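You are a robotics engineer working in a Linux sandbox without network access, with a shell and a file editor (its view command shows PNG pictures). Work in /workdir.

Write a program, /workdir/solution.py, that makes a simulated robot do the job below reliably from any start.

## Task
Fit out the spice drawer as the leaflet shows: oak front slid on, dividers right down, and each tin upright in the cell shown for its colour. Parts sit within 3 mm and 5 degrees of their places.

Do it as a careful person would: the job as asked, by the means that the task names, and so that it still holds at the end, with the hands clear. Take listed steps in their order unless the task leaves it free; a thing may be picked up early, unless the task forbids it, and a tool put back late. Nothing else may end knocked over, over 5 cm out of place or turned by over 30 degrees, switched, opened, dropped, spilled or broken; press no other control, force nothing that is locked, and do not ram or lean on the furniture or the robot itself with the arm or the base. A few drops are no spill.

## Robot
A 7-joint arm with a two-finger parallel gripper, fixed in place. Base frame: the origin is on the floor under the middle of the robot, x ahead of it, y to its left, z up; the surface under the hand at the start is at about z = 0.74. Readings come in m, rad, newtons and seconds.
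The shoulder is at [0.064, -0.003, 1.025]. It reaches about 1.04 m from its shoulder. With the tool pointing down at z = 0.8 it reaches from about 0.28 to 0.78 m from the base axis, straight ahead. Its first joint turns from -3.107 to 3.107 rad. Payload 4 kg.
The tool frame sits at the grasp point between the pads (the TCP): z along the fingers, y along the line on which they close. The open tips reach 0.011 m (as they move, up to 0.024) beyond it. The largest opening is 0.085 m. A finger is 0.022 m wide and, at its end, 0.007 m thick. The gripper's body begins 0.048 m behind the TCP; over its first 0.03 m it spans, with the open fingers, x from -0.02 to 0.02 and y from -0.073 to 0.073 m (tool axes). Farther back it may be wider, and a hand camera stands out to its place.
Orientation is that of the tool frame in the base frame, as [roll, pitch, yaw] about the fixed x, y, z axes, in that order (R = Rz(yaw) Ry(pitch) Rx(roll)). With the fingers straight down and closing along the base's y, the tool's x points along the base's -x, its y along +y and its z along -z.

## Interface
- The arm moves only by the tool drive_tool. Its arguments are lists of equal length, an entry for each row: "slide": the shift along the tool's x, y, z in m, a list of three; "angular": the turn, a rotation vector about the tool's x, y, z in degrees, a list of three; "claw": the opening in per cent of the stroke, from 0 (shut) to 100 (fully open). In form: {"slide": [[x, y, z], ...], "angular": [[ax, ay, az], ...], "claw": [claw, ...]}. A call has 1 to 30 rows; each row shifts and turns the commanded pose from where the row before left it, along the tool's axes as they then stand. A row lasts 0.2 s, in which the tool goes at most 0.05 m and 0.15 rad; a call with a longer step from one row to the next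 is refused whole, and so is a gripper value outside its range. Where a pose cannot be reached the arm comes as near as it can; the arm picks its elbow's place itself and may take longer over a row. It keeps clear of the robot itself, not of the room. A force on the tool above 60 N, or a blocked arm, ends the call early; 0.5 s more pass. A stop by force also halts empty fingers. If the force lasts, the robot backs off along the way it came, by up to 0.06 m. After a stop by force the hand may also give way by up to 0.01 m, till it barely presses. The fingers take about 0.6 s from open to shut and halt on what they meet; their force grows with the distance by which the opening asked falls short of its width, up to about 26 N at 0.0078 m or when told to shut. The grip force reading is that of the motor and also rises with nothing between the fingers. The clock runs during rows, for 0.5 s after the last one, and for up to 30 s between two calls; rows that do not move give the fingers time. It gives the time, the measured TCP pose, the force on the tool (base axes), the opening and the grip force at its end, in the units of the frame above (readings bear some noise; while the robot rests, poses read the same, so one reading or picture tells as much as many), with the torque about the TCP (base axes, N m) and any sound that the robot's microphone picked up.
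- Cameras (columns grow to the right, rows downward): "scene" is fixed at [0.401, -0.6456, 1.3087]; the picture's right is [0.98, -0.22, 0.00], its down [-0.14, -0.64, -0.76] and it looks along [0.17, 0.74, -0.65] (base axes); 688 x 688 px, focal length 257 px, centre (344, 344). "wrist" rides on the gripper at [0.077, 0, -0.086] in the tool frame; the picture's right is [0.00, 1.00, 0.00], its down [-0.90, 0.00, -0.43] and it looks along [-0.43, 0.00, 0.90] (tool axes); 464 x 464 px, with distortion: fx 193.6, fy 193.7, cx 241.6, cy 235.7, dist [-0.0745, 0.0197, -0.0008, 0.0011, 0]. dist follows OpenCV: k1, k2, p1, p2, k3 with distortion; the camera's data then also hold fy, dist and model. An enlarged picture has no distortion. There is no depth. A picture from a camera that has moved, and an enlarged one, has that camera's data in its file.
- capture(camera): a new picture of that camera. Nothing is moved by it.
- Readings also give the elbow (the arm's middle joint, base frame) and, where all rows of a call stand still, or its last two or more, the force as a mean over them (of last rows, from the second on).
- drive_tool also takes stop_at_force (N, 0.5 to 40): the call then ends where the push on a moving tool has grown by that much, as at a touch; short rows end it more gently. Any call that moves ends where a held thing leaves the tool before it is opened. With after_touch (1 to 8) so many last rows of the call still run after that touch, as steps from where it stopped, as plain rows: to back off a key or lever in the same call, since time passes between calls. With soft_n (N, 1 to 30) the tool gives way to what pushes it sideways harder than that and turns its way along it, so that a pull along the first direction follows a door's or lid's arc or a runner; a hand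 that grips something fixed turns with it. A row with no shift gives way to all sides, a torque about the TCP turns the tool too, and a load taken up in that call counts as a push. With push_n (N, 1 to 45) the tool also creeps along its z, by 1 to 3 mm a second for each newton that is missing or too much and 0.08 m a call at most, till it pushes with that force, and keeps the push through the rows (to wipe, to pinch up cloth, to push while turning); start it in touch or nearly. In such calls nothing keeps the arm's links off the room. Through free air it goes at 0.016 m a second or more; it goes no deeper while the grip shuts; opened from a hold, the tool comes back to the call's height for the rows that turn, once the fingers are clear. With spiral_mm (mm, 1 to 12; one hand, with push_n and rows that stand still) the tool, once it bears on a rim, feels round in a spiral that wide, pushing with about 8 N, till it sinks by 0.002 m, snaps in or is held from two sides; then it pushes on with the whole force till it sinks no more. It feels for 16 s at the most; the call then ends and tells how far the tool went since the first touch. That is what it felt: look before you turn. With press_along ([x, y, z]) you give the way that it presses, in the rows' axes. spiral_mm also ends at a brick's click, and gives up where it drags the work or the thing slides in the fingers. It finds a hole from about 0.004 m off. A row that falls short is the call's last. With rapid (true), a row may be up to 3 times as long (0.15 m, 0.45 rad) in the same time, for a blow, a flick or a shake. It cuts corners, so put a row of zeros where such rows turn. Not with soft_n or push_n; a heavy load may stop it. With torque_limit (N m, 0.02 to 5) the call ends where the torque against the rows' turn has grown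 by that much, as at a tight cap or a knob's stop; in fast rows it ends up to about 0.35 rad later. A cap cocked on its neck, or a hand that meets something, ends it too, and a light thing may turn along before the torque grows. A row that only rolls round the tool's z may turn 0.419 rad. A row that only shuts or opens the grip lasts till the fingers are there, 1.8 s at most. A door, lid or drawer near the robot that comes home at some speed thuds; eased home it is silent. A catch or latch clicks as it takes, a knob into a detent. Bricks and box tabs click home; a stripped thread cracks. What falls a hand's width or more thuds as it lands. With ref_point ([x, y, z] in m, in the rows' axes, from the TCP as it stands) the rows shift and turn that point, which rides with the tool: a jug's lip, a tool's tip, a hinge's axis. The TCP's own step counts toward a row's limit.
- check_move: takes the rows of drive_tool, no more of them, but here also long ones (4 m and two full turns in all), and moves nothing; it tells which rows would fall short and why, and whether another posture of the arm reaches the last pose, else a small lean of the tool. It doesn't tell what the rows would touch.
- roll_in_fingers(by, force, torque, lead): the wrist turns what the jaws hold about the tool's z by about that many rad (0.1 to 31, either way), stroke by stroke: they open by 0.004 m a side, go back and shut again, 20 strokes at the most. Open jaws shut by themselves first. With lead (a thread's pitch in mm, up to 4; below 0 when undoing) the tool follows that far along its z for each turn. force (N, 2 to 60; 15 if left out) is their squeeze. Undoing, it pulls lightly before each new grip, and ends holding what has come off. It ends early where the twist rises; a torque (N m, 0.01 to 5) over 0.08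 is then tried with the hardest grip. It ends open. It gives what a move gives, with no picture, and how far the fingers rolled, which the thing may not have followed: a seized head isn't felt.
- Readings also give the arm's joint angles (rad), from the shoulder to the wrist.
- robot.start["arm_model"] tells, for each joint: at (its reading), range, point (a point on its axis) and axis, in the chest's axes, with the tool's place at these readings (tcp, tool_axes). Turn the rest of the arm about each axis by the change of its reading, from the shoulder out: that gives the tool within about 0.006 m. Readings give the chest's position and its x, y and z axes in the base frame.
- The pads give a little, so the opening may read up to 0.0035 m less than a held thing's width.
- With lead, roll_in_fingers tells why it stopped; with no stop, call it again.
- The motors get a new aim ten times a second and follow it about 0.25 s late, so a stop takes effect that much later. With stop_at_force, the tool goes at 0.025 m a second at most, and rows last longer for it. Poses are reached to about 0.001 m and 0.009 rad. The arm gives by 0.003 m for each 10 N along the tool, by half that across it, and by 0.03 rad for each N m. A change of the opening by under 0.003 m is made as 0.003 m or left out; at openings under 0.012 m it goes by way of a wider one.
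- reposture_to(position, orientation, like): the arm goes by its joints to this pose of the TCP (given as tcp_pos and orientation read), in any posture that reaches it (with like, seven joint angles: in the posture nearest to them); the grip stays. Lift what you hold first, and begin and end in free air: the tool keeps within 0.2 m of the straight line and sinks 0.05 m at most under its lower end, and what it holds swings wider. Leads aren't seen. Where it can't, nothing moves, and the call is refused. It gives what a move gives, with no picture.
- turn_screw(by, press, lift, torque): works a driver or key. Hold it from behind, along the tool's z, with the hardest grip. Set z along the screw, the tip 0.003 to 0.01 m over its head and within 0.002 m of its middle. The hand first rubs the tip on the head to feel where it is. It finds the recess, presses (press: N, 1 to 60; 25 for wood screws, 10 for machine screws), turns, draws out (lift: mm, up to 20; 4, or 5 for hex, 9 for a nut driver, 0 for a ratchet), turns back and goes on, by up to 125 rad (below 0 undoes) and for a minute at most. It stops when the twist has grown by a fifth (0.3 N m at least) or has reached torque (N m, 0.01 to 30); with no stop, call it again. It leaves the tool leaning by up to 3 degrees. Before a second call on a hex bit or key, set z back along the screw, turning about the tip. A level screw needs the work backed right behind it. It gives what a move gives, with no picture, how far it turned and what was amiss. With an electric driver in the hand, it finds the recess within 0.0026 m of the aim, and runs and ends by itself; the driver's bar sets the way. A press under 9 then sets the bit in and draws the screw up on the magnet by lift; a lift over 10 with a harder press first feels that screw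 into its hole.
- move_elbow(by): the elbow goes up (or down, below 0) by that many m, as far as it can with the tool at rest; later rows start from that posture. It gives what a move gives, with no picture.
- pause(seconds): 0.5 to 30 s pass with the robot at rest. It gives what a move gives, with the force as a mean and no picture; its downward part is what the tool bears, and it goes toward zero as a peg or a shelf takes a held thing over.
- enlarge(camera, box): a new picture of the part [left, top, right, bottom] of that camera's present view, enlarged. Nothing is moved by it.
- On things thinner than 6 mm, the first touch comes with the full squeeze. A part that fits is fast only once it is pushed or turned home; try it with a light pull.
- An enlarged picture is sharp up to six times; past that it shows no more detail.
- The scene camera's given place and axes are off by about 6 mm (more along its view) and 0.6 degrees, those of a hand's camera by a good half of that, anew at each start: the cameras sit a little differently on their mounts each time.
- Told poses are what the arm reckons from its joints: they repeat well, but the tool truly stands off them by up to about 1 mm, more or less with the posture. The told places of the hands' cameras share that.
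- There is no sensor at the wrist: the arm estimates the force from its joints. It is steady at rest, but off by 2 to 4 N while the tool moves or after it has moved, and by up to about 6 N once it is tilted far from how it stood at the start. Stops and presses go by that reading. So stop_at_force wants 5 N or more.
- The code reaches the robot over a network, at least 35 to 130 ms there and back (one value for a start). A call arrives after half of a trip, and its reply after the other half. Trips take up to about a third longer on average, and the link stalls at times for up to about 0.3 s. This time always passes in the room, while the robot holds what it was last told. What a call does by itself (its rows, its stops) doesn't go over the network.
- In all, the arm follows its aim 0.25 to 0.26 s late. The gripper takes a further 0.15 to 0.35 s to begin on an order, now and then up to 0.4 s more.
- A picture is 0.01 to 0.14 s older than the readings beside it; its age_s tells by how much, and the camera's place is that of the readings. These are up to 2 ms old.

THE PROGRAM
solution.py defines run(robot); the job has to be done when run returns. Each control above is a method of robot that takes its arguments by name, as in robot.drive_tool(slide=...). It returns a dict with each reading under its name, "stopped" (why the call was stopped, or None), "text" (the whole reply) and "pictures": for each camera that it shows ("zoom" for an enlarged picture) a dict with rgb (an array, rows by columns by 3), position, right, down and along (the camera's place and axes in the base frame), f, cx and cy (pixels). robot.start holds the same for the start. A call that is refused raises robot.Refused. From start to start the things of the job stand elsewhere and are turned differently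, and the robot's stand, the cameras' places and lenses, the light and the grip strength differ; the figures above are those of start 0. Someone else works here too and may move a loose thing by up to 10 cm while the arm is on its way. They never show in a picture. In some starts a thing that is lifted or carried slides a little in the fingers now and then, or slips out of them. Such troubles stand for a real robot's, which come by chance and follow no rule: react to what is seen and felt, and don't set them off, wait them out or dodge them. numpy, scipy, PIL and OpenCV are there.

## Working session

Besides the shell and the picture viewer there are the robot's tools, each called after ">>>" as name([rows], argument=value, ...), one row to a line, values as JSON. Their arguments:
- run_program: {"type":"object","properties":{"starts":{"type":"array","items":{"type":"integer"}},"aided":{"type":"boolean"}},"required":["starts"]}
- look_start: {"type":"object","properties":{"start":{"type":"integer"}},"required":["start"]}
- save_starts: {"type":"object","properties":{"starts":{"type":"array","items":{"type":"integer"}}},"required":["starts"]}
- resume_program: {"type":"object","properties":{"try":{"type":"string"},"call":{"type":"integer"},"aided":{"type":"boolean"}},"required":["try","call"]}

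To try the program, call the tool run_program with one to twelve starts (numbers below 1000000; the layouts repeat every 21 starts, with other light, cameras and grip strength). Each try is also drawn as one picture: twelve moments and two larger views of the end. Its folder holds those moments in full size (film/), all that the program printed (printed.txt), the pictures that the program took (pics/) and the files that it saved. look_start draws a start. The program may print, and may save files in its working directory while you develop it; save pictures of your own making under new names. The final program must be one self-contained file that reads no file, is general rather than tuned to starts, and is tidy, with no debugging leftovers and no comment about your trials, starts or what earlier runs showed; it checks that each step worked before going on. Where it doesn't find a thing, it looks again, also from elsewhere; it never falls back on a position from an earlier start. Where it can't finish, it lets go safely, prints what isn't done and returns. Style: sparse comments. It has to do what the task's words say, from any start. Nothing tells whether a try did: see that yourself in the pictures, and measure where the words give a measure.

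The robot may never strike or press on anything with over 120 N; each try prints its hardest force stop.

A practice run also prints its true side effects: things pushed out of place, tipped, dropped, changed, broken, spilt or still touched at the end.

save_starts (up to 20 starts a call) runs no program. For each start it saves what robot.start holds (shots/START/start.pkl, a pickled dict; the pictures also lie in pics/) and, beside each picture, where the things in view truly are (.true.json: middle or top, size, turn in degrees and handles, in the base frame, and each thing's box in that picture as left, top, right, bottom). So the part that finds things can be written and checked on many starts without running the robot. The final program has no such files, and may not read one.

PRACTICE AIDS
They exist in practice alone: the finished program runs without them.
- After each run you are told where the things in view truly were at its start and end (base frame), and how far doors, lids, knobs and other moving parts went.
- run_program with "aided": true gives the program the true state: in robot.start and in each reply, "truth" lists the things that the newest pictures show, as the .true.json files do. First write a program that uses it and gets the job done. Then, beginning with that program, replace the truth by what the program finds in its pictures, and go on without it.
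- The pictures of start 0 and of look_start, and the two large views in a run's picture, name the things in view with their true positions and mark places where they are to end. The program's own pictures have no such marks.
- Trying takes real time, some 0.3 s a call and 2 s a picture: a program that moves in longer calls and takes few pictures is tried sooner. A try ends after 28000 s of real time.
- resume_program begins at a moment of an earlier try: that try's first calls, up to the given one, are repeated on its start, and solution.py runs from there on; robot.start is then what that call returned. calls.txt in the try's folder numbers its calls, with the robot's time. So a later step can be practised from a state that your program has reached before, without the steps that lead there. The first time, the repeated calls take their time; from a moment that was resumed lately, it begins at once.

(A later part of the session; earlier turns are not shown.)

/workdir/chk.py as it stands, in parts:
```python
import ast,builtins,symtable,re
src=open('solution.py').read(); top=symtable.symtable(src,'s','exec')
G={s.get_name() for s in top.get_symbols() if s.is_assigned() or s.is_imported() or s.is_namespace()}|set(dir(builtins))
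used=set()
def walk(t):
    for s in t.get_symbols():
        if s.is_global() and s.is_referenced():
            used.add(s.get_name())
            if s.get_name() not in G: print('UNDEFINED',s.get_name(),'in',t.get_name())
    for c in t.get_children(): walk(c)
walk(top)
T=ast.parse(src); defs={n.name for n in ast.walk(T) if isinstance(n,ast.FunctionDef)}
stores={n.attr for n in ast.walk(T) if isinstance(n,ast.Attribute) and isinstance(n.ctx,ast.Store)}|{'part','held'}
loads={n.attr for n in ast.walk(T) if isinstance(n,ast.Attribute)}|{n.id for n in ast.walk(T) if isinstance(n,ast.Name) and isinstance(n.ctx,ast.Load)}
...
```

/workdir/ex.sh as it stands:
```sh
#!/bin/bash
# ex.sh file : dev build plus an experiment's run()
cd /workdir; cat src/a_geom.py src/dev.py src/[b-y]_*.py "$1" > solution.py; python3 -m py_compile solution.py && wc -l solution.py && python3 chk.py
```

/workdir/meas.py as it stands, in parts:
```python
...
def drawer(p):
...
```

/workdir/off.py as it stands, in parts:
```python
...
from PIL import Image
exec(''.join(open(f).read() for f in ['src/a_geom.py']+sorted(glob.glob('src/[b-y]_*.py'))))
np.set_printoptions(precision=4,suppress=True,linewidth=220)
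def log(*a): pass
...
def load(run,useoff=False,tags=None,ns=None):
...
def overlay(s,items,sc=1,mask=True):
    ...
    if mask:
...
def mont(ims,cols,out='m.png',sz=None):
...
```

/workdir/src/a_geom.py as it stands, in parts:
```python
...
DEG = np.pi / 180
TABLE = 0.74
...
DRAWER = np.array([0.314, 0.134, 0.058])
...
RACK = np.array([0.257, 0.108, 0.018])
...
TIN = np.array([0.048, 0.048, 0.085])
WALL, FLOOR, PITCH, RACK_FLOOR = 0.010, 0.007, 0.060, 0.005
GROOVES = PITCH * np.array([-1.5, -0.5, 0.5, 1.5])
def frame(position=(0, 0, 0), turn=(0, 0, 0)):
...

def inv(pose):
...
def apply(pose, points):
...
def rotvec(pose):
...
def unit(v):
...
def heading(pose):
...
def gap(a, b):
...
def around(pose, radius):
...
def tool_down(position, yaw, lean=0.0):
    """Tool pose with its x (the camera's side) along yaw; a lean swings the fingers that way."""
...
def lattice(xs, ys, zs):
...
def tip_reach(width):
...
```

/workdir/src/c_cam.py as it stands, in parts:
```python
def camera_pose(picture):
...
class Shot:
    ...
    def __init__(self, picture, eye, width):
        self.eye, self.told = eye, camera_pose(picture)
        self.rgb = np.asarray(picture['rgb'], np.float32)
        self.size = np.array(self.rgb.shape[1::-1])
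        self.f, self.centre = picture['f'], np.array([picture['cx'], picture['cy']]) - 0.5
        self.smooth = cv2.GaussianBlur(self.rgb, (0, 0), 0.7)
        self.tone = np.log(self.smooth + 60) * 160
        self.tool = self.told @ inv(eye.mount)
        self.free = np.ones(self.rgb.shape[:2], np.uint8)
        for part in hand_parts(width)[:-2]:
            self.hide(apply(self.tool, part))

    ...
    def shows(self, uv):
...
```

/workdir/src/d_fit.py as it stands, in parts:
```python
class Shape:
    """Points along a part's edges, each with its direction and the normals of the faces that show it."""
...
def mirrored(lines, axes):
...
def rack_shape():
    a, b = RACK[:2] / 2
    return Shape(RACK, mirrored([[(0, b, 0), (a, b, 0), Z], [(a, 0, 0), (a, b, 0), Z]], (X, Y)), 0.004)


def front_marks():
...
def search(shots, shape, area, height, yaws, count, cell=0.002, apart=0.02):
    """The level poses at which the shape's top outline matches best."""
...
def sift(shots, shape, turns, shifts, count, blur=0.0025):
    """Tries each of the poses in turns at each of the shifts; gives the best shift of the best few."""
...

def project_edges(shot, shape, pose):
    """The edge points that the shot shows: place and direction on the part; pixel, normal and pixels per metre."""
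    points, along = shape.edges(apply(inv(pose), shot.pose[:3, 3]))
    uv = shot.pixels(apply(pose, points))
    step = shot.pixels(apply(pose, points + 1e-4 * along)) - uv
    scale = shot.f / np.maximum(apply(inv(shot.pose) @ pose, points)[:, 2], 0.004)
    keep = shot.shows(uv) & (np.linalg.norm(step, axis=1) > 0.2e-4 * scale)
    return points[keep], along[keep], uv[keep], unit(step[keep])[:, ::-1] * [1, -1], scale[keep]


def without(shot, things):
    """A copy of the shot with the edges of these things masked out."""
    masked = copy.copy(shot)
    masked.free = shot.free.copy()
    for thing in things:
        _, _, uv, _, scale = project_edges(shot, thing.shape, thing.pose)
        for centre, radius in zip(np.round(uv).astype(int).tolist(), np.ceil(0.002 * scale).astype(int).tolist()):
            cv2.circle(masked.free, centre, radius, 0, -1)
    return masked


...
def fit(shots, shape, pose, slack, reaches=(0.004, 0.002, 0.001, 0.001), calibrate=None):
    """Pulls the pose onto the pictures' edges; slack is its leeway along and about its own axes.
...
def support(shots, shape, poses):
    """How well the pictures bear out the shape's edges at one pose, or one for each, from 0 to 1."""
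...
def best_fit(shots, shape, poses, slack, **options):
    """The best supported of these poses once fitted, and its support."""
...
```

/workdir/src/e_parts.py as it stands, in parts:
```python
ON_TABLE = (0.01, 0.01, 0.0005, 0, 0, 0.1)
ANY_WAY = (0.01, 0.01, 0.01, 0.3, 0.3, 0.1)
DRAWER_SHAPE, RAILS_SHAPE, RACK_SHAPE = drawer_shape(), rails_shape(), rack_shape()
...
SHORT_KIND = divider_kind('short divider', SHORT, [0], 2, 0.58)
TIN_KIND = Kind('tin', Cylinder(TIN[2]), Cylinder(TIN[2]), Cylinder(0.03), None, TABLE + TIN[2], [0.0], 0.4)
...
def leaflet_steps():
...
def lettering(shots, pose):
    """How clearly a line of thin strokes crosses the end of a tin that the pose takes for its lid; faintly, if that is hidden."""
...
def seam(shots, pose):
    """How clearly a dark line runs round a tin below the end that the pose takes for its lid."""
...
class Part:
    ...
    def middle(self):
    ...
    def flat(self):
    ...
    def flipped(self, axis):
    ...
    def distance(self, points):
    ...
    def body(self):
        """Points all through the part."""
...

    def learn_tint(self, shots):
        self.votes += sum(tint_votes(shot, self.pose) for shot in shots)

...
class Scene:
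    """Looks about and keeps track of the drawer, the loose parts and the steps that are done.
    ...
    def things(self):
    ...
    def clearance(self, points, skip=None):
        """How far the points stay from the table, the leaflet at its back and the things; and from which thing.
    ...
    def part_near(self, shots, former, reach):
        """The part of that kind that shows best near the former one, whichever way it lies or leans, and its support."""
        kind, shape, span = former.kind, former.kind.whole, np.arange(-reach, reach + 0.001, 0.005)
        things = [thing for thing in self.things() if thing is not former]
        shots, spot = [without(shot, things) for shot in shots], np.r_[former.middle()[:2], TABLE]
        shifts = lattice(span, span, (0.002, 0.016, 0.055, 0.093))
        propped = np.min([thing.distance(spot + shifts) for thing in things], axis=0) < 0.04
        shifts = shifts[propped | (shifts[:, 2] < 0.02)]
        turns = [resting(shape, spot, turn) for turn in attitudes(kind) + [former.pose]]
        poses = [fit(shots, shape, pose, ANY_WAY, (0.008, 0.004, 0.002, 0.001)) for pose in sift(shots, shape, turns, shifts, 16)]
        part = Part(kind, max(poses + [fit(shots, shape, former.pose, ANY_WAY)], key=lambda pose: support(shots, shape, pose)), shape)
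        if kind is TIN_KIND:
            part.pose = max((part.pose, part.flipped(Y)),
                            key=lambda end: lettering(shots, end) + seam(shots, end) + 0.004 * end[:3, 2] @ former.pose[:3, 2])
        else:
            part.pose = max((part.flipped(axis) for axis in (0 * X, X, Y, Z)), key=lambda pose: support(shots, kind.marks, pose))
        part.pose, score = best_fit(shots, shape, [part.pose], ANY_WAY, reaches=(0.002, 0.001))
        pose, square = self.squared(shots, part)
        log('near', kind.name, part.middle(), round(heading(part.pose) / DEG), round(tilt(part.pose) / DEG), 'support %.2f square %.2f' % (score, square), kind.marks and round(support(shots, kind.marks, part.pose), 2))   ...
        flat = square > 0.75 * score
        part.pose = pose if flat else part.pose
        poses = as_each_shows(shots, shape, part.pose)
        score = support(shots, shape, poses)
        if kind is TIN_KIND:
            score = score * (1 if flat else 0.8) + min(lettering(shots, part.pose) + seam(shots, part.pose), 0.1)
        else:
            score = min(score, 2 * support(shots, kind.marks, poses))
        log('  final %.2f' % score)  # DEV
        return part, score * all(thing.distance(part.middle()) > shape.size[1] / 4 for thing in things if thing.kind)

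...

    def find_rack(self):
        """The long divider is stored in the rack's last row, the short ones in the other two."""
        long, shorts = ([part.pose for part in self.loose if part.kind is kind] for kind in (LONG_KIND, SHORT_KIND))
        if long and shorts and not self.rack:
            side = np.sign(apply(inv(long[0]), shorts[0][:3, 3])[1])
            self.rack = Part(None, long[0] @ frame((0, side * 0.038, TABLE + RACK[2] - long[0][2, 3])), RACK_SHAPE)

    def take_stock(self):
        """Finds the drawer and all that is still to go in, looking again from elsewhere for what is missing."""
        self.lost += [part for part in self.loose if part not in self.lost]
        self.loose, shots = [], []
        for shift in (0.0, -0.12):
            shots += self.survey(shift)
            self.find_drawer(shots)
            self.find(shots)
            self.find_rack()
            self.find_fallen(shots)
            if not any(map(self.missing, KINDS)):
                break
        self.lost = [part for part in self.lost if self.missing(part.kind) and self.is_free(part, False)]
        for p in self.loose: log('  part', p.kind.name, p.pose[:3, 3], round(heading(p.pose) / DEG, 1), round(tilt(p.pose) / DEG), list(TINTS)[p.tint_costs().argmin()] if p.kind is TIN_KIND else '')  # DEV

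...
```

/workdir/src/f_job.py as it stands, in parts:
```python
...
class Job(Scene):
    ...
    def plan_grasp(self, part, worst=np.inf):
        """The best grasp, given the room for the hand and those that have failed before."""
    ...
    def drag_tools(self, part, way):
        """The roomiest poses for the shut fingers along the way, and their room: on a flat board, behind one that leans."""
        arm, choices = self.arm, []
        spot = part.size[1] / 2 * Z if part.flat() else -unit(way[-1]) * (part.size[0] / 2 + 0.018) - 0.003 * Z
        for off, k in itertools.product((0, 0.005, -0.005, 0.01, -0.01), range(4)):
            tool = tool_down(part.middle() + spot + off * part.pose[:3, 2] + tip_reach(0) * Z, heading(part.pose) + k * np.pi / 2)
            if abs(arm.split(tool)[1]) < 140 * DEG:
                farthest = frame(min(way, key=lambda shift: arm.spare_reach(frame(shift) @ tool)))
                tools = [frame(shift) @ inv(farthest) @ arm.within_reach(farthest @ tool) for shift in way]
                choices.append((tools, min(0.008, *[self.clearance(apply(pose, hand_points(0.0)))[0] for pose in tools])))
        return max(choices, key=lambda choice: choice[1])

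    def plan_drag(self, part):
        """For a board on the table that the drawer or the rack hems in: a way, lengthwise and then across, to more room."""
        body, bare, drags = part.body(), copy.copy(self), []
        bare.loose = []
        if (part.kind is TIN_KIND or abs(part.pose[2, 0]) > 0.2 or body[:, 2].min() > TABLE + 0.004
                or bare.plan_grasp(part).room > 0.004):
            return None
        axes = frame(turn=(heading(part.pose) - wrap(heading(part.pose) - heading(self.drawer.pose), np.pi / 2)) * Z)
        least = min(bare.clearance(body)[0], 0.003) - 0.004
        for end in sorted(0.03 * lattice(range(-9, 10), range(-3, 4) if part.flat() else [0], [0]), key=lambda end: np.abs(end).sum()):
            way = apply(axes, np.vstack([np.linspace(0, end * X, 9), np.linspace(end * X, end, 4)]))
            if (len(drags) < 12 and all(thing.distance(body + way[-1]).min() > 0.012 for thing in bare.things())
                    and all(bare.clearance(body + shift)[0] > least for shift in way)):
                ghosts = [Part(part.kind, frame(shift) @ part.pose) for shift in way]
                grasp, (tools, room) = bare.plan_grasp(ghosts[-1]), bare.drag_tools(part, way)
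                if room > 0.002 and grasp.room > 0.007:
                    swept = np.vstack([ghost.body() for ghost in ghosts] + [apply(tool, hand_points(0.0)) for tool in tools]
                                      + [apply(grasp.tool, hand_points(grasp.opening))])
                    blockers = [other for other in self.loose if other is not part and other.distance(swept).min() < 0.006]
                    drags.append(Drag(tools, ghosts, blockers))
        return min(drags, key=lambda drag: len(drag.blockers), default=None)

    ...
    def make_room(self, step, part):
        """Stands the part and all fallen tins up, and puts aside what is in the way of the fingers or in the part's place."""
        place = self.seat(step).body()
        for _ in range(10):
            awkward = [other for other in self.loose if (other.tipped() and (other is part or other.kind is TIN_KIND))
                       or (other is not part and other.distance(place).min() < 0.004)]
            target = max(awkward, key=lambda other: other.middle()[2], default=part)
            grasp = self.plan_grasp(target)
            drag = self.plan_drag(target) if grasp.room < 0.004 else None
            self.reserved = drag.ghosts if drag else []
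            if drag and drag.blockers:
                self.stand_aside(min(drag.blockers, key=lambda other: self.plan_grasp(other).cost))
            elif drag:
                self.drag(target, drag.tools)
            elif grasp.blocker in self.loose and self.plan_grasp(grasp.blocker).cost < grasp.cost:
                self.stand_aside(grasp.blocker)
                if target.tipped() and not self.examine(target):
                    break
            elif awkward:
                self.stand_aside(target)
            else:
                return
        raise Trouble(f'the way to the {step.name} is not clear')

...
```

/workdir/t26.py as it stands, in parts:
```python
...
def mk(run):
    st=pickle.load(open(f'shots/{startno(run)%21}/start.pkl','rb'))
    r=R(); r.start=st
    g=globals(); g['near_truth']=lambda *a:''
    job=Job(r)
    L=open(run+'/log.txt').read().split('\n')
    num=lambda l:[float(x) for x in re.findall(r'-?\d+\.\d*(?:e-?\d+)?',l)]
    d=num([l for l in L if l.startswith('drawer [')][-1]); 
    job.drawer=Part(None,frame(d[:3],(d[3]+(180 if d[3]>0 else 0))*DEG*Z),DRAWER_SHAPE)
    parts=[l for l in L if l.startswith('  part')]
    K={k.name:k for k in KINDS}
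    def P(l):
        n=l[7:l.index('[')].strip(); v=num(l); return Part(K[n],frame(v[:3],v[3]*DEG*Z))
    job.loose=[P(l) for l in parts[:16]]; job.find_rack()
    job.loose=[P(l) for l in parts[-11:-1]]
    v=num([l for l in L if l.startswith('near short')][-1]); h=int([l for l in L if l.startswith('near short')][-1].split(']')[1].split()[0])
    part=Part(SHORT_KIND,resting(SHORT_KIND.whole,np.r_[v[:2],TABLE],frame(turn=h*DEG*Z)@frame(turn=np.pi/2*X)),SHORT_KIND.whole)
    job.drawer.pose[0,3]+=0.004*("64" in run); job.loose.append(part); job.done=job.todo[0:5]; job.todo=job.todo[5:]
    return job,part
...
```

```bash
cd /workdir && cp -r src src_bak9 && python3 - <<'E'
p='src/d_fit.py'; s=open(p).read()
s=s.replace('''    a, b = RACK[:2] / 2
    return Shape(RACK, mirrored([[(0, b, 0), (a, b, 0), Z], [(a, 0, 0), (a, b, 0), Z]], (X, Y)), 0.004)
''','''    a, b = RACK[:2] / 2
    lines = [[(0, y, 0), (a, y, 0), Z] for y in (0.004, RACK_PITCH - 0.004, RACK_PITCH + 0.004, b)]
    return Shape(RACK, mirrored(lines + [[(a, 0, 0), (a, b, 0), Z]], (X, Y)), 0.004)
''')
open(p,'w').write(s)
p='src/a_geom.py'; s=open(p).read()
s=s.replace("WALL, FLOOR, PITCH, RACK_FLOOR = 0.010, 0.007, 0.060, 0.005","WALL, FLOOR, PITCH = 0.010, 0.007, 0.060\nRACK_FLOOR, RACK_PITCH = 0.005, 0.038")
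open(p,'w').write(s)
p='src/e_parts.py'; s=open(p).read()
s=s.replace("side * 0.038,","side * RACK_PITCH,")
open(p,'w').write(s)
E
cat > t28.py <<'E'
from off import *
S,_=load('runs/045_start72',True,ns=[181,189,190,191])
p=frame((0.712,-0.034,0.758),89*DEG*Z)
g=search(S,RACK_SHAPE,around(p,0.03),0.758,heading(p)+np.arange(-10,11)*DEG,2,0.002,0.005)
q,sc=best_fit(S,RACK_SHAPE,g+[p],ON_TABLE); print(q[:3,3],heading(q)/DEG,sc)
mont([overlay(s,[(RACK_SHAPE,q)],mask=False,sc=2) for s in S[1:3]],2,'m.png')
for run in sorted(glob.glob('runs/03[78]_*')):
    S,_=load(run,True,ns=list(range(1,9)))
    L=[l for l in open(run+'/log.txt') if l.startswith('  part') and 'divider' in l][:5]
    num=lambda l:[float(x) for x in re.findall(r'-?\d+\.\d*(?:e-?\d+)?',l)]
    P=[frame(num(l)[:3],num(l)[3]*DEG*Z) for l in L]; lg=P[['long' in l for l in L].index(True)]; sh=P[['long' in l for l in L].index(False)]
    p=lg@frame((0,np.sign(apply(inv(lg),sh[:3,3])[1])*0.038,0.758-lg[2,3]))
    g=search(S,RACK_SHAPE,around(p,0.03),0.758,heading(p)+np.arange(-10,11)*DEG,2,0.002,0.005)
    q,sc=best_fit(S,RACK_SHAPE,g+[p],ON_TABLE); d=inv(p)@q; print(run,d[:3,3]*1e3,round(rotvec(d)[2]/DEG,1),round(sc,2))
E
python3 t28.py
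```

```text
[ 0.7082 -0.0339  0.7579] 89.62002768492125 0.42962202221276863
runs/037_start76 [-0.8383 -0.3055 -0.3419] -0.0 0.26
runs/037_start77 [ 1.1433 -0.1191 -0.099 ] -0.0 0.28
runs/037_start78 [ 1.3528 -0.038  -0.2425] -0.0 0.3
runs/037_start79 [11.0982  0.0652 -0.6236] -0.1 0.26
runs/037_start80 [ 2.3607 -0.307  -0.1518] 0.0 0.31
runs/037_start81 [ 0.6114 -0.2335  0.1472] -0.1 0.27
runs/037_start82 [-1.0321 -0.1048 -0.0408] 0.1 0.25
runs/037_start84 [-0.972  -0.0847  0.1703] 0.0 0.26
runs/037_start85 [ 1.1859 -0.0321  0.0537] 0.0 0.27
runs/037_start87 [ 1.3523 -0.0755 -0.1427] -0.0 0.23
runs/038_start107 [1.3699 0.063  0.0335] -0.0 0.28
runs/038_start88 [ 1.099  -0.2106 -0.2282] -0.1 0.31
runs/038_start89 [-0.7109 -0.392  -0.073 ] -0.0 0.26
runs/038_start90 [-1.1432  0.0204 -0.3114] -0.0 0.31
runs/038_start91 [-1.2372 -0.0459  0.3057] 0.1 0.27
runs/038_start92 [ 0.7657  0.0115 -0.3517] -0.1 0.26
runs/038_start93 [-1.1329 -0.3349 -0.3101] -0.0 0.27
runs/038_start94 [-1.3391 -0.0744 -0.1519] 0.1 0.31
runs/038_start95 [-1.4406 -0.3068 -0.2574] 0.1 0.23
runs/038_start96 [1.1902 0.2524 0.0629] -0.1 0.28
```

View /workdir/m.png

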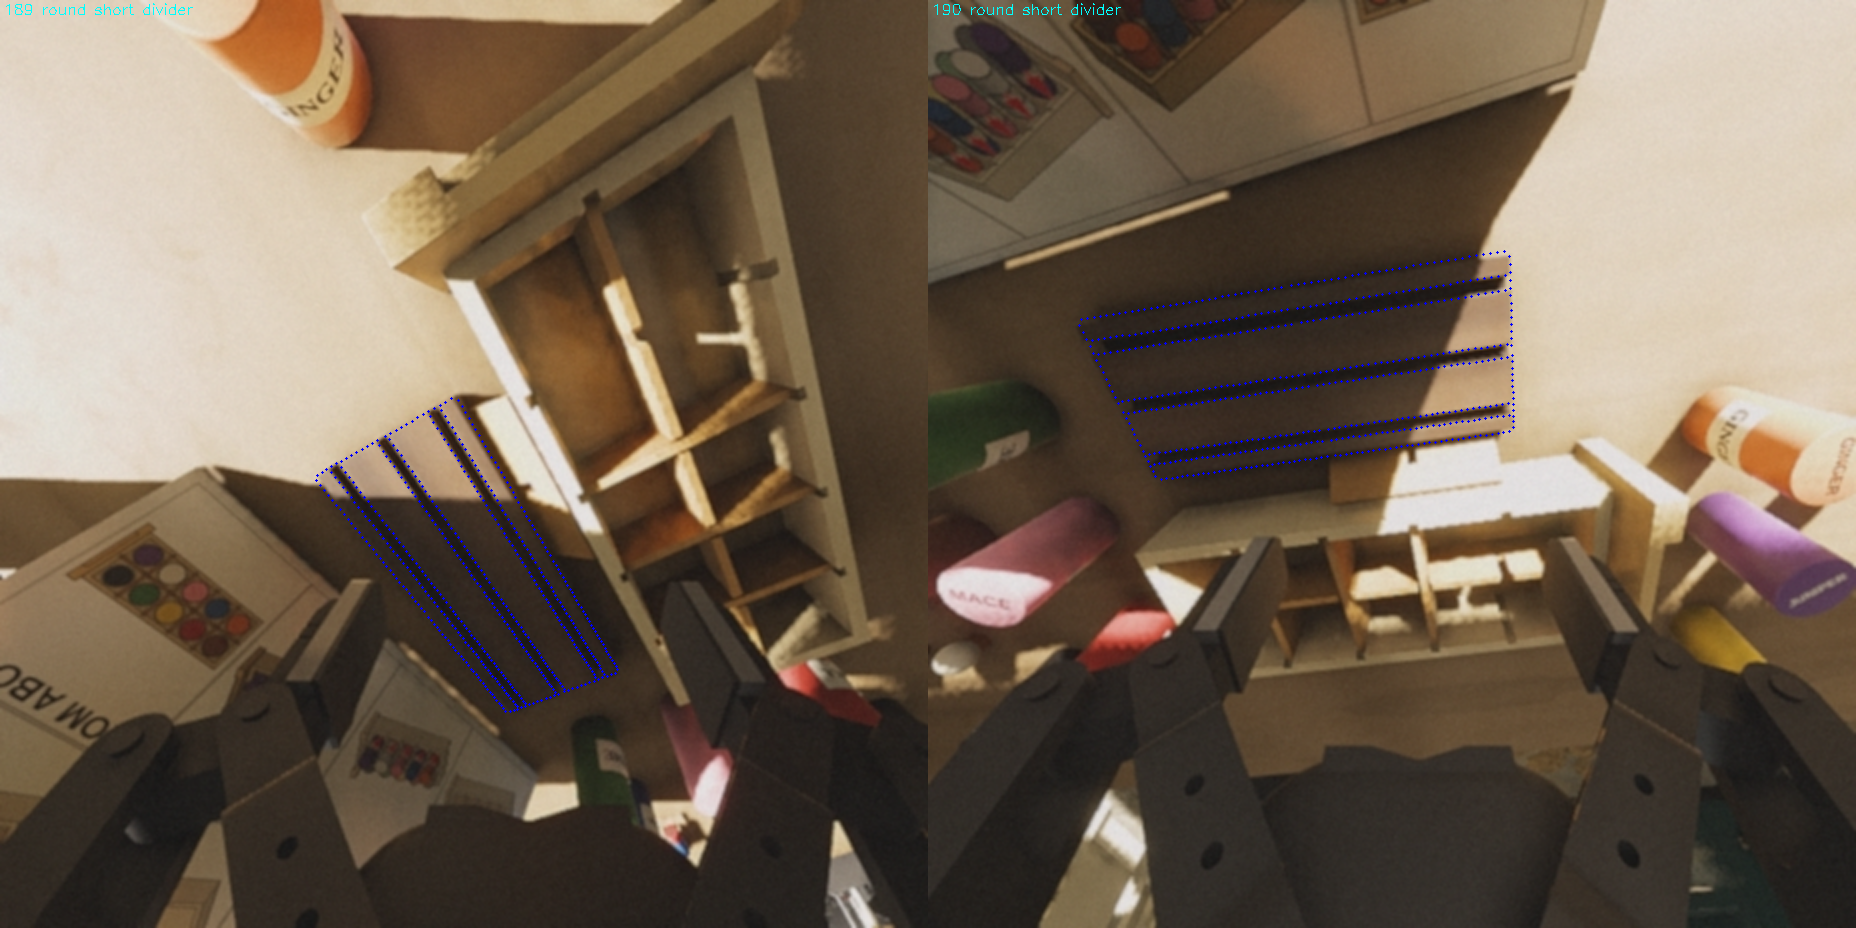

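```bash
cd /workdir && python3 - <<'E'
p='src/d_fit.py'; s=open(p).read()
s=s.replace('''    lines = [[(0, y, 0), (a, y, 0), Z] for y in (0.004, RACK_PITCH - 0.004, RACK_PITCH + 0.004, b)]
    return Shape(RACK, mirrored(lines + [[(a, 0, 0), (a, b, 0), Z]], (X, Y)), 0.004)
''','''    lines = [[(0, y, 0), (a, y, 0), Z] for y in (0.004, RACK_PITCH - 0.004, RACK_PITCH + 0.004, b)]
    lines += [[(a - 0.006, y - 0.003, 0), (a - 0.006, y + 0.003, 0), Z] for y in (0, RACK_PITCH)]
    return Shape(RACK, mirrored(lines + [[(a, 0, 0), (a, b, 0), Z]], (X, Y)), 0.004)
''')
s=s.replace('''    keep = shot.shows(uv) & (np.linalg.norm(step, axis=1) > 0.2e-4 * scale)
''','''    keep = shot.shows(uv) & (np.linalg.norm(step, axis=1) > 0.2e-4 * scale)
    if shot.drawer:
        keep &= ~walled_off(*[apply(inv(shot.drawer.pose), p) for p in (apply(pose, points), shot.pose[:3, 3])])
''')
s=s.replace('''def project_edges(shot, shape, pose):''','''def walled_off(points, viewer):
    """Which points, given in the drawer's frame, its walls hide from the viewer."""
    rays = viewer - points
    at_rim = points[:, :2] - rays[:, :2] * points[:, 2:] / rays[:, 2:]
    inside, enters = ((np.abs(xy) < DRAWER[:2] / 2 - WALL + 1e-4).all(1) for xy in (points[:, :2], at_rim))
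    return (points[:, 2] < 0) & np.where(inside, ~enters, (np.abs(at_rim) < DRAWER[:2] / 2).all(1))


def project_edges(shot, shape, pose):''')
s=s.replace('''def without(shot, things):
    """A copy of the shot with the edges of these things masked out."""
    masked = copy.copy(shot)
    masked.free = shot.free.copy()
''','''def without(shot, things, drawer):
    """A copy of the shot with the edges of these things, and all behind the drawer's walls, masked out."""
    masked = copy.copy(shot)
    masked.free, masked.drawer = shot.free.copy(), drawer
''')
open(p,'w').write(s)
p='src/c_cam.py'; s=open(p).read()
s=s.replace("self.eye, self.told = eye, camera_pose(picture)","self.eye, self.told, self.drawer = eye, camera_pose(picture), None")
open(p,'w').write(s)
p='src/e_parts.py'; s=open(p).read()
s=s.replace("[without(shot, things) for shot in shots]","[without(shot, things, self.drawer) for shot in shots]")
old=s[s.index("        part = Part(kind, max(poses + [fit(shots, shape, former.pose"):s.index("        part.pose, score = best_fit(shots, shape, [part.pose], ANY_WAY, reaches")]
new='''        parts = [Part(kind, pose, shape) for pose in poses + [fit(shots, shape, former.pose, ANY_WAY)]]
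        if kind is TIN_KIND:
            part = max(parts, key=lambda part: support(shots, shape, part.pose))
            part.pose = max((part.pose, part.flipped(Y)),
                            key=lambda end: lettering(shots, end) + seam(shots, end) + 0.004 * end[:3, 2] @ former.pose[:3, 2])
        else:
            for part in parts:
                part.pose = max((part.flipped(axis) for axis in (0 * X, X, Y, Z)), key=lambda pose: support(shots, kind.marks, pose))
            part = max(parts, key=lambda part: support(shots, shape, part.pose) * support(shots, kind.marks, part.pose) ** 0.25)
'''
s=s.replace(old,new)
s=s.replace('''    def find_rack(self):
        """The long divider is stored in the rack's last row, the short ones in the other two."""
''','''    def find_rack(self, shots):
        """The long divider is stored in the rack's last row, the short ones in the other two; later the rack may shift."""
''')
s=s.replace('''        if long and shorts and not self.rack:
''','''        if self.rack:
            known = self.rack.pose
            guesses = search(shots, RACK_SHAPE, around(known, 0.02), known[2, 3], heading(known) + np.arange(-8, 9) * DEG, 1)
            pose, score = best_fit(shots, RACK_SHAPE, [known] + guesses, ON_TABLE)
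            log('rack', pose[:3, 3], (pose - known)[:3, 3] * 1e3, round(score, 2))  # DEV
            self.rack.pose = frame(pose[:3, 3], heading(pose) * Z) if score > 0.2 else known
        elif long and shorts:
''')
s=s.replace("            self.find_rack()\n","            self.find_rack(shots)\n")
open(p,'w').write(s)
p='src/f_job.py'; s=open(p).read()
s=s.replace('''        spot = part.size[1] / 2 * Z if part.flat() else -unit(way[-1]) * (part.size[0] / 2 + 0.018) - 0.003 * Z
        for off, k in itertools.product((0, 0.005, -0.005, 0.01, -0.01), range(4)):
            tool = tool_down(part.middle() + spot + off * part.pose[:3, 2] + tip_reach(0) * Z, heading(part.pose) + k * np.pi / 2)
''','''        spot = part.size[1] / 2 * Z if part.flat() else -unit(way[-1]) * (part.size[0] / 2 + 0.018) - 0.005 * Z
        spot = spot + part.middle() + tip_reach(0) * Z
        for off, k in itertools.product((0, 0.004, -0.004, 0.008, -0.008), range(4)):
            tool = tool_down(spot + off * np.cross(Z, part.pose[:3, 0]), heading(part.pose) + k * np.pi / 2)
''')
s=s.replace('''        if (part.kind is TIN_KIND or abs(part.pose[2, 0]) > 0.2 or body[:, 2].min() > TABLE + 0.004
                or bare.plan_grasp(part).room > 0.004):
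            return None
''','''        nearest = lambda shift: min(thing.distance(body + shift).min() for thing in bare.things())
        if part.kind is TIN_KIND or abs(part.pose[2, 0]) > 0.2 or body[:, 2].min() > TABLE + 0.004 or nearest(0) > 0.012:
            return None
        if all(gap(tool, part.pose) > 0.09 for tool in self.failed) and bare.plan_grasp(part).room > 0.004:
            return None
''')
s=s.replace('''            if (len(drags) < 12 and all(thing.distance(body + way[-1]).min() > 0.012 for thing in bare.things())
                    and all(bare.clearance(body + shift)[0] > least for shift in way)):
''','''            if len(drags) < 12 and nearest(way[-1]) > 0.012 and all(nearest(shift) > least for shift in way):
''')
s=s.replace("least = min(bare.clearance(body)[0], 0.003) - 0.004","least = min(nearest(0), 0.003) - 0.004")
s=s.replace('''            grasp = self.plan_grasp(target)
            drag = self.plan_drag(target) if grasp.room < 0.004 else None
''','''            grasp, drag = self.plan_grasp(target), self.plan_drag(target)
''')
open(p,'w').write(s)
E
sed -i 's/job.find_rack()/job.find_rack([])/' t26.py
cat > t29.py <<'E'
from off import *
import off
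def scene(run,dr,rk,loose,ndone):
    sc=Scene.__new__(Scene); sc.part=None
    steps=leaflet_steps(); sc.done,sc.todo=steps[:ndone],steps[ndone:]
    sc.drawer=Part(None,frame((*dr[:2],0.798),dr[2]*DEG*Z),DRAWER_SHAPE); sc.rack=Part(None,frame((*rk[:2],0.758),rk[2]*DEG*Z),RACK_SHAPE)
    sc.loose=[Part(SHORT_KIND,frame((x,y,0.789),89*DEG*Z)) for x,y in loose]
    return sc
off.log=print
sc=scene('',(0.561,-0.139,-90),(0.713,-0.07,89),[(0.674,-0.145),(0.712,-0.145),(0.676,0.007)],2)
for ns in (list(range(30,38)),[41,42,43]):
    S,_=load('runs/045_start71',True,ns=ns); print([s.tag for s in S][-1])
    p,s=sc.part_near(S,Part(SHORT_KIND,frame((0.66,-0.005,0.785),89*DEG*Z)),0.1)
sc=scene('',(0.554,-0.059,-90),(0.708,-0.034,89.6),[],5)
for ns in (list(range(175,183)),[189,190,191]):
    S,_=load('runs/045_start72',True,ns=ns)
    p,s=sc.part_near(S,Part(SHORT_KIND,frame((0.66,-0.1,0.785),89*DEG*Z)),0.1)
    p,s=sc.part_near(S,Part(SHORT_KIND,frame((0.66,0.04,0.785),89*DEG*Z)),0.1)
E
python3 t29.py
```

```text
drawer
near short divider [0.5644 0.0179 0.7807] 3 127 support 0.29 square 0.00 0.18
  final 0.31
round short divider
near short divider [0.5631 0.0269 0.78  ] 0 67 support 0.33 square 0.00 0.37
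  final 0.35
near short divider [ 0.5595 -0.0552  0.7605] 0 76 support 0.48 square 0.41 0.4
  final 0.46
near short divider [ 0.5602 -0.0529  0.7652] 0 83 support 0.50 square 0.42 0.34
  final 0.44
near short divider [ 0.6396 -0.0893  0.756 ] 90 47 support 0.41 square 0.00 0.25
  final 0.44
near short divider [ 0.5857 -0.0221  0.7785] 86 84 support 0.29 square 0.00 0.6
  final 0.29
```

```bash
cd /workdir && python3 - <<'E'
p='src/d_fit.py'; s=open(p).read()
old=s[s.index("def walled_off("):s.index("def project_edges(")]
new='''def behind_drawer(points, viewer):
    """Which points beside the drawer, given in its frame, it hides from the viewer."""
    rays = viewer - points
    at_rim = points[:, :2] - rays[:, :2] * points[:, 2:] / rays[:, 2:]
    within, crosses = ((np.abs(xy) < DRAWER[:2] / 2).all(1) for xy in (points[:, :2], at_rim))
    return (points[:, 2] < 0) & crosses & ~within


'''
s=s.replace(old,new).replace("~walled_off(","~behind_drawer(").replace("and all behind the drawer's walls","and what is behind the drawer")
open(p,'w').write(s)
E
python3 t29.py; grep -n "survey" runs/045_start71/log.txt | grep shot | head -17 | tail -9 | tr '\n' ' '
```

```text
drawer
near short divider [0.565  0.018  0.7805] 3 127 support 0.29 square 0.00 0.15
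  final 0.30
round short divider
near short divider [0.5631 0.0272 0.7795] 0 66 support 0.34 square 0.00 0.33
  final 0.36
near short divider [ 0.5595 -0.0552  0.7605] 0 76 support 0.44 square 0.39 0.39
  final 0.43
near short divider [ 0.5602 -0.0529  0.7653] 0 83 support 0.49 square 0.40 0.33
  final 0.42
near short divider [ 0.6396 -0.0893  0.756 ] 90 48 support 0.41 square 0.00 0.26
  final 0.44
near short divider [ 0.5856 -0.022   0.7785] 86 84 support 0.28 square 0.00 0.6
  final 0.28
162:   shot 26 survey 165:   shot 27 survey 168:   shot 28 survey 171:   shot 29 survey 174:   shot 30 survey 177:   shot 31 survey 180:   shot 32 survey 183:   shot 33 survey 227:   shot 44 survey 
```

```bash
cd /workdir && python3 - <<'E'
p='src/e_parts.py'; s=open(p).read()
s=s.replace('''    def learn_tint(self, shots):''','''    def cuts(self, things):
        """Whether the part would pass right into one of these other parts."""
        half = (self.size / 2 - 0.004).clip(0)
        core = lattice(np.arange(-half[0], half[0], 0.002), *[(-h, 0, h) for h in half[1:]])
        core = apply(self.pose, core - self.size[2] / 2 * Z)
        return any(thing.distance(core[self.distance(core) < -0.002]).min() < -0.0015 for thing in things if thing.kind)

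    def learn_tint(self, shots):''')
s=s.replace('''        if kind is TIN_KIND:
            part = max(parts, key''','''        parts = [part for part in parts if not part.cuts(things)] or parts
        if kind is TIN_KIND:
            part = max(parts, key''')
s=s.replace("return part, score * all(thing.distance(part.middle()) > shape.size[1] / 4 for thing in things if thing.kind)","return part, 0.0 if part.cuts(things) else score")
s=s.replace("sift(shots, shape, turns, shifts, 16)","sift(shots, shape, turns, shifts, 24)")
open(p,'w').write(s)
E
grep -E "^drawer (far|now|\[)" runs/045_start71/log.txt | sed -n '1,8p' | cut -c1-90; grep -E "^drawer far" runs/045_start72/log.txt | tail -1; sed -i 's/list(range(30,38))/list(range(26,34))/' t29.py; time python3 t29.py
```

```text
drawer far [ 0.5691 -0.1111  0.7982] 0.54
drawer [ 0.5684 -0.1105  0.798 ] -89.97575871005398 [0.84, 0.86, 0.82, 0.84] cal [ 2.318 -
drawer now [ 0.23  -0.231 -0.   ] [0.    0.    0.014] 0.75
drawer now [ 0.938  0.574 -0.   ] [-0.     0.     0.127] 0.8
drawer now [-0.395  0.128  0.   ] [ 0.    -0.     0.018] 0.83
drawer now [ 0.498  0.381 -0.   ] [-0.     0.    -0.043] 0.84
drawer far [ 0.5609 -0.1135  0.7979] 0.7
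drawer [ 0.5609 -0.1135  0.798 ] -87.41366779519072 [0.81, 0.84, 0.77, 0.71] cal [ 2.318 -
drawer far [ 0.5537 -0.0557  0.7982] 0.53
survey
near short divider [0.5588 0.0261 0.7843] 6 58 support 0.35 square 0.00 0.23
  final 0.34
round short divider
near short divider [ 0.6442 -0.0074  0.7556] 91 54 support 0.45 square 0.00 0.24
  final 0.46
near short divider [ 0.5828 -0.1522  0.7775] 91 92 support 0.29 square 0.00 0.04
  final 0.07
near short divider [0.6593 0.037  0.7588] 90 2 support 0.15 square 0.15 0.03
  final 0.06
near short divider [ 0.6396 -0.0893  0.756 ] 90 48 support 0.41 square 0.00 0.26
  final 0.44
near short divider [ 0.6492 -0.0166  0.7722] 78 164 support 0.17 square 0.00 0.03
  final 0.06
real	2m19.160s
user	4m28.534s
sys	0m2.542s
```

```bash
cd /workdir && sed -i 's/(0.561,-0.139,-90)/(0.5609,-0.1135,-87.41)/; s/(0.554,-0.059,-90)/(0.5537,-0.0557,-90)/' t29.py; export OMP_NUM_THREADS=1 OPENBLAS_NUM_THREADS=1; time python3 t29.py; ./ex.sh dev/e15.py
```

```text
survey
near short divider [ 0.6283 -0.0052  0.76  ] 92 10 support 0.30 square 0.30 0.0
  final 0.00
round short divider
near short divider [ 0.642  -0.0073  0.7585] 92 57 support 0.29 square 0.00 0.18
  final 0.29
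near short divider [ 0.6347 -0.0916  0.7753] 97 149 support 0.25 square 0.00 0.19
  final 0.26
near short divider [0.5995 0.0411 0.7464] 91 90 support 0.26 square 0.26 0.25
  final 0.27
near short divider [ 0.6396 -0.0893  0.7561] 90 47 support 0.42 square 0.00 0.27
  final 0.43
near short divider [ 0.6492 -0.0166  0.7722] 78 164 support 0.17 square 0.00 0.03
  final 0.06
1762 solution.py
unused: []
real	1m54.754s
user	2m14.522s
sys	0m10.745s
```

>>> run_program(starts=[69,71,72,75])

```text
start 69: the program ran to its end; ended at 875 s after 321 calls; force stops 0; side effects: none; picture: runs/046_start69/film.png
truly, at the start (base frame, m): oak drawer front middle [0.795, -0.246, 0.786], turned -3.0 degrees; long divider middle [0.764, 0.026, 0.767], turned -79.0 degrees; short divider middle [0.704, -0.063, 0.767], turned -79.0 degrees; short divider middle [0.675, 0.086, 0.767], turned -79.0 degrees; short divider middle [0.742, -0.055, 0.767], turned -79.0 degrees; short divider middle [0.712, 0.094, 0.767], turned -79.0 degrees; cinnamon tin middle [0.614, 0.319, 0.782], turned -120.0 degrees; paprika tin middle [0.561, 0.218, 0.782], turned -96.0 degrees; turmeric tin middle [0.421, -0.277, 0.782], turned -130.0 degrees; thyme tin middle [0.722, 0.225, 0.782], turned -70.0 degrees; cloves tin middle [0.422, 0.247, 0.782], turned -65.0 degrees; ginger tin middle [0.615, -0.23, 0.782], turned -133.0 degrees; poppy seeds tin middle [0.713, 0.325, 0.782], turned -132.0 degrees; mace tin middle [0.637, 0.222, 0.782], turned -105.0 degrees; nutmeg tin middle [0.556, -0.365, 0.782], turned -49.0 degrees; juniper tin middle [0.397, -0.164, 0.782], turned 106.0 degrees
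truly, at the end (base frame, m): oak drawer front middle [0.571, -0.174, 0.787], turned -90.0 degrees; long divider middle [0.572, -0.007, 0.769], turned 90.0 degrees; short divider middle [0.572, 0.024, 0.769], turned 180.0 degrees; short divider middle [0.572, -0.036, 0.769], turned 180.0 degrees; short divider middle [0.661, -0.058, 0.743], turned -90.0 degrees; short divider middle [0.573, 0.083, 0.769], turned 180.0 degrees; cinnamon tin middle [0.614, 0.319, 0.782], turned -120.0 degrees; paprika tin middle [0.561, 0.218, 0.782], turned -96.0 degrees; turmeric tin middle [0.421, -0.277, 0.782], turned -130.0 degrees; thyme tin middle [0.722, 0.225, 0.782], turned -70.0 degrees; cloves tin middle [0.422, 0.247, 0.782], turned -65.0 degrees; ginger tin middle [0.615, -0.23, 0.782], turned -133.0 degrees; poppy seeds tin middle [0.713, 0.325, 0.782], turned -132.0 degrees; mace tin middle [0.637, 0.222, 0.782], turned -105.0 degrees; nutmeg tin middle [0.556, -0.365, 0.782], turned -49.0 degrees; juniper tin middle [0.397, -0.164, 0.782], turned 106.0 degrees
short divider 1: dropped on purpose
short divider 4: something is in the way of the short divider
short divider 4: something is in the way of the short divider
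short divider 4: something is in the way of the short divider
short divider 4: something is in the way of the short divider
short divider 4: something is in the way of the short divider
short divider 4: something is in the way of the short divider
Not done: short divider 4, cinnamon tin, paprika tin, turmeric tin, thyme tin, cloves tin, ginger tin, poppy seed tin, mace tin, nutmeg tin, juniper tin

start 71: the program ran to its end; ended at 1164 s after 424 calls; force stops 0; side effects: none; picture: runs/046_start71/film.png
truly, at the start (base frame, m): oak drawer front middle [0.705, -0.363, 0.786], turned -11.0 degrees; long divider middle [0.751, -0.07, 0.767], turned -91.0 degrees; short divider middle [0.674, -0.145, 0.767], turned -91.0 degrees; short divider middle [0.676, 0.007, 0.767], turned -91.0 degrees; short divider middle [0.712, -0.145, 0.767], turned -91.0 degrees; short divider middle [0.714, 0.007, 0.767], turned -91.0 degrees; cinnamon tin middle [0.507, 0.109, 0.782], turned -135.0 degrees; paprika tin middle [0.442, 0.016, 0.782], turned -68.0 degrees; turmeric tin middle [0.433, -0.444, 0.782], turned -73.0 degrees; thyme tin middle [0.743, 0.126, 0.782], turned -99.0 degrees; cloves tin middle [0.486, 0.195, 0.782], turned -24.0 degrees; ginger tin middle [0.615, -0.37, 0.782], turned -104.0 degrees; poppy seeds tin middle [0.706, 0.223, 0.782], turned -118.0 degrees; mace tin middle [0.624, 0.106, 0.782], turned -77.0 degrees; nutmeg tin middle [0.537, -0.418, 0.782], turned -70.0 degrees; juniper tin middle [0.461, -0.316, 0.782], turned -88.0 degrees
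truly, at the end (base frame, m): oak drawer front middle [0.568, -0.281, 0.787], turned -88.0 degrees; long divider middle [0.561, -0.114, 0.769], turned 92.0 degrees; short divider middle [0.562, -0.144, 0.769], turned -178.0 degrees; short divider middle [0.558, -0.024, 0.769], turned -178.0 degrees; short divider middle [0.56, -0.084, 0.769], turned -178.0 degrees; short divider middle [0.642, -0.008, 0.757], turned -88.0 degrees; cinnamon tin middle [0.507, 0.109, 0.782], turned -135.0 degrees; paprika tin middle [0.442, 0.016, 0.782], turned -68.0 degrees; turmeric tin middle [0.433, -0.444, 0.782], turned -73.0 degrees; thyme tin middle [0.743, 0.126, 0.782], turned -99.0 degrees; cloves tin middle [0.435, -0.565, 0.782], turned -107.0 degrees; ginger tin middle [0.615, -0.37, 0.782], turned -104.0 degrees; poppy seeds tin middle [0.706, 0.223, 0.782], turned -118.0 degrees; mace tin middle [0.541, -0.53, 0.782], turned -132.0 degrees; nutmeg tin middle [0.537, -0.418, 0.782], turned -70.0 degrees; juniper tin middle [0.461, -0.316, 0.782], turned -88.0 degrees
short divider 1: dropped on purpose
short divider 4: something is in the way of the short divider
short divider 4: something is in the way of the short divider
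short divider 4: something is in the way of the short divider
short divider 4: something is in the way of the short divider
short divider 4: something is in the way of the short divider
short divider 4: something is in the way of the short divider
Not done: short divider 4, cinnamon tin, paprika tin, turmeric tin, thyme tin, cloves tin, ginger tin, poppy seed tin, mace tin, nutmeg tin, juniper tin

start 72: the program ran to its end; ended at 981 s after 385 calls; force stops 0; side effects: none; picture: runs/046_start72/film.png
truly, at the start (base frame, m): oak drawer front middle [0.729, -0.351, 0.786], turned -20.0 degrees; long divider middle [0.75, -0.035, 0.767], turned -91.0 degrees; short divider middle [0.673, -0.109, 0.767], turned -91.0 degrees; short divider middle [0.676, 0.043, 0.767], turned -91.0 degrees; short divider middle [0.711, -0.11, 0.767], turned -91.0 degrees; short divider middle [0.714, 0.042, 0.767], turned -91.0 degrees; cinnamon tin middle [0.622, 0.288, 0.782], turned -140.0 degrees; paprika tin middle [0.52, 0.169, 0.782], turned -78.0 degrees; turmeric tin middle [0.42, -0.336, 0.782], turned -106.0 degrees; thyme tin middle [0.714, 0.177, 0.782], turned -92.0 degrees; cloves tin middle [0.461, 0.287, 0.782], turned -58.0 degrees; ginger tin middle [0.635, -0.313, 0.782], turned -176.0 degrees; poppy seeds tin middle [0.723, 0.288, 0.782], turned -113.0 degrees; mace tin middle [0.62, 0.18, 0.782], turned -116.0 degrees; nutmeg tin middle [0.604, -0.428, 0.782], turned 25.0 degrees; juniper tin middle [0.547, -0.33, 0.782], turned -53.0 degrees
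truly, at the end (base frame, m): oak drawer front middle [0.567, -0.227, 0.787], turned -87.0 degrees; long divider middle [0.56, -0.059, 0.769], turned 93.0 degrees; short divider middle [0.555, 0.03, 0.769], turned -177.0 degrees; short divider middle [0.558, -0.029, 0.769], turned -177.0 degrees; short divider middle [0.561, -0.089, 0.769], turned -177.0 degrees; short divider middle [0.641, 0.029, 0.756], turned -88.0 degrees; cinnamon tin middle [0.622, 0.288, 0.782], turned -140.0 degrees; paprika tin middle [0.52, 0.169, 0.782], turned -78.0 degrees; turmeric tin middle [0.42, -0.336, 0.782], turned -106.0 degrees; thyme tin middle [0.714, 0.177, 0.782], turned -92.0 degrees; cloves tin middle [0.461, 0.287, 0.782], turned -58.0 degrees; ginger tin middle [0.635, -0.313, 0.782], turned -176.0 degrees; poppy seeds tin middle [0.723, 0.288, 0.782], turned -113.0 degrees; mace tin middle [0.62, 0.18, 0.782], turned -116.0 degrees; nutmeg tin middle [0.604, -0.428, 0.782], turned 25.0 degrees; juniper tin middle [0.547, -0.33, 0.782], turned -53.0 degrees
short divider 1: dropped on purpose
short divider 4: the short divider 4 is not to be found
short divider 4: something is in the way of the short divider
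short divider 4: something is in the way of the short divider
short divider 4: something is in the way of the short divider
Not done: short divider 4, cinnamon tin, paprika tin, turmeric tin, thyme tin, cloves tin, ginger tin, poppy seed tin, mace tin, nutmeg tin, juniper tin

start 75: the program ran to its end; ended at 882 s after 344 calls; force stops 0; side effects: none; picture: runs/046_start75/film.png
truly, at the start (base frame, m): oak drawer front middle [0.704, -0.427, 0.786], turned -3.0 degrees; long divider middle [0.779, -0.141, 0.767], turned -83.0 degrees; short divider middle [0.713, -0.225, 0.767], turned -83.0 degrees; short divider middle [0.695, -0.074, 0.767], turned -83.0 degrees; short divider middle [0.751, -0.221, 0.767], turned -83.0 degrees; short divider middle [0.732, -0.07, 0.767], turned -83.0 degrees; cinnamon tin middle [0.488, 0.058, 0.782], turned -96.0 degrees; paprika tin middle [0.425, -0.026, 0.782], turned -81.0 degrees; turmeric tin middle [0.517, -0.543, 0.782], turned -107.0 degrees; thyme tin middle [0.686, 0.069, 0.782], turned -65.0 degrees; cloves tin middle [0.599, 0.18, 0.782], turned -89.0 degrees; ginger tin middle [0.641, -0.369, 0.782], turned -170.0 degrees; poppy seeds tin middle [0.753, 0.145, 0.782], turned 99.0 degrees; mace tin middle [0.608, 0.085, 0.782], turned -90.0 degrees; nutmeg tin middle [0.572, -0.451, 0.782], turned -69.0 degrees; juniper tin middle [0.463, -0.417, 0.782], turned -54.0 degrees
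truly, at the end (base frame, m): oak drawer front middle [0.568, -0.326, 0.787], turned -90.0 degrees; long divider middle [0.567, -0.159, 0.769], turned 90.0 degrees; short divider middle [0.568, -0.249, 0.769], turned 0.0 degrees; short divider middle [0.567, -0.069, 0.769], turned -180.0 degrees; short divider middle [0.568, -0.189, 0.769], turned -180.0 degrees; short divider middle [0.567, -0.129, 0.769], turned -180.0 degrees; cinnamon tin middle [0.488, 0.058, 0.782], turned -96.0 degrees; paprika tin middle [0.425, -0.026, 0.782], turned -81.0 degrees; turmeric tin middle [0.517, -0.543, 0.782], turned -107.0 degrees; thyme tin middle [0.686, 0.069, 0.782], turned -65.0 degrees; cloves tin middle [0.599, 0.18, 0.782], turned -89.0 degrees; ginger tin middle [0.435, -0.599, 0.782], turned -167.0 degrees; poppy seeds tin middle [0.753, 0.145, 0.782], turned 99.0 degrees; mace tin middle [0.608, 0.085, 0.782], turned -90.0 degrees; nutmeg tin middle [0.572, -0.451, 0.782], turned -69.0 degrees; juniper tin middle [0.463, -0.417, 0.782], turned -54.0 degrees
short divider 1: dropped on purpose
```

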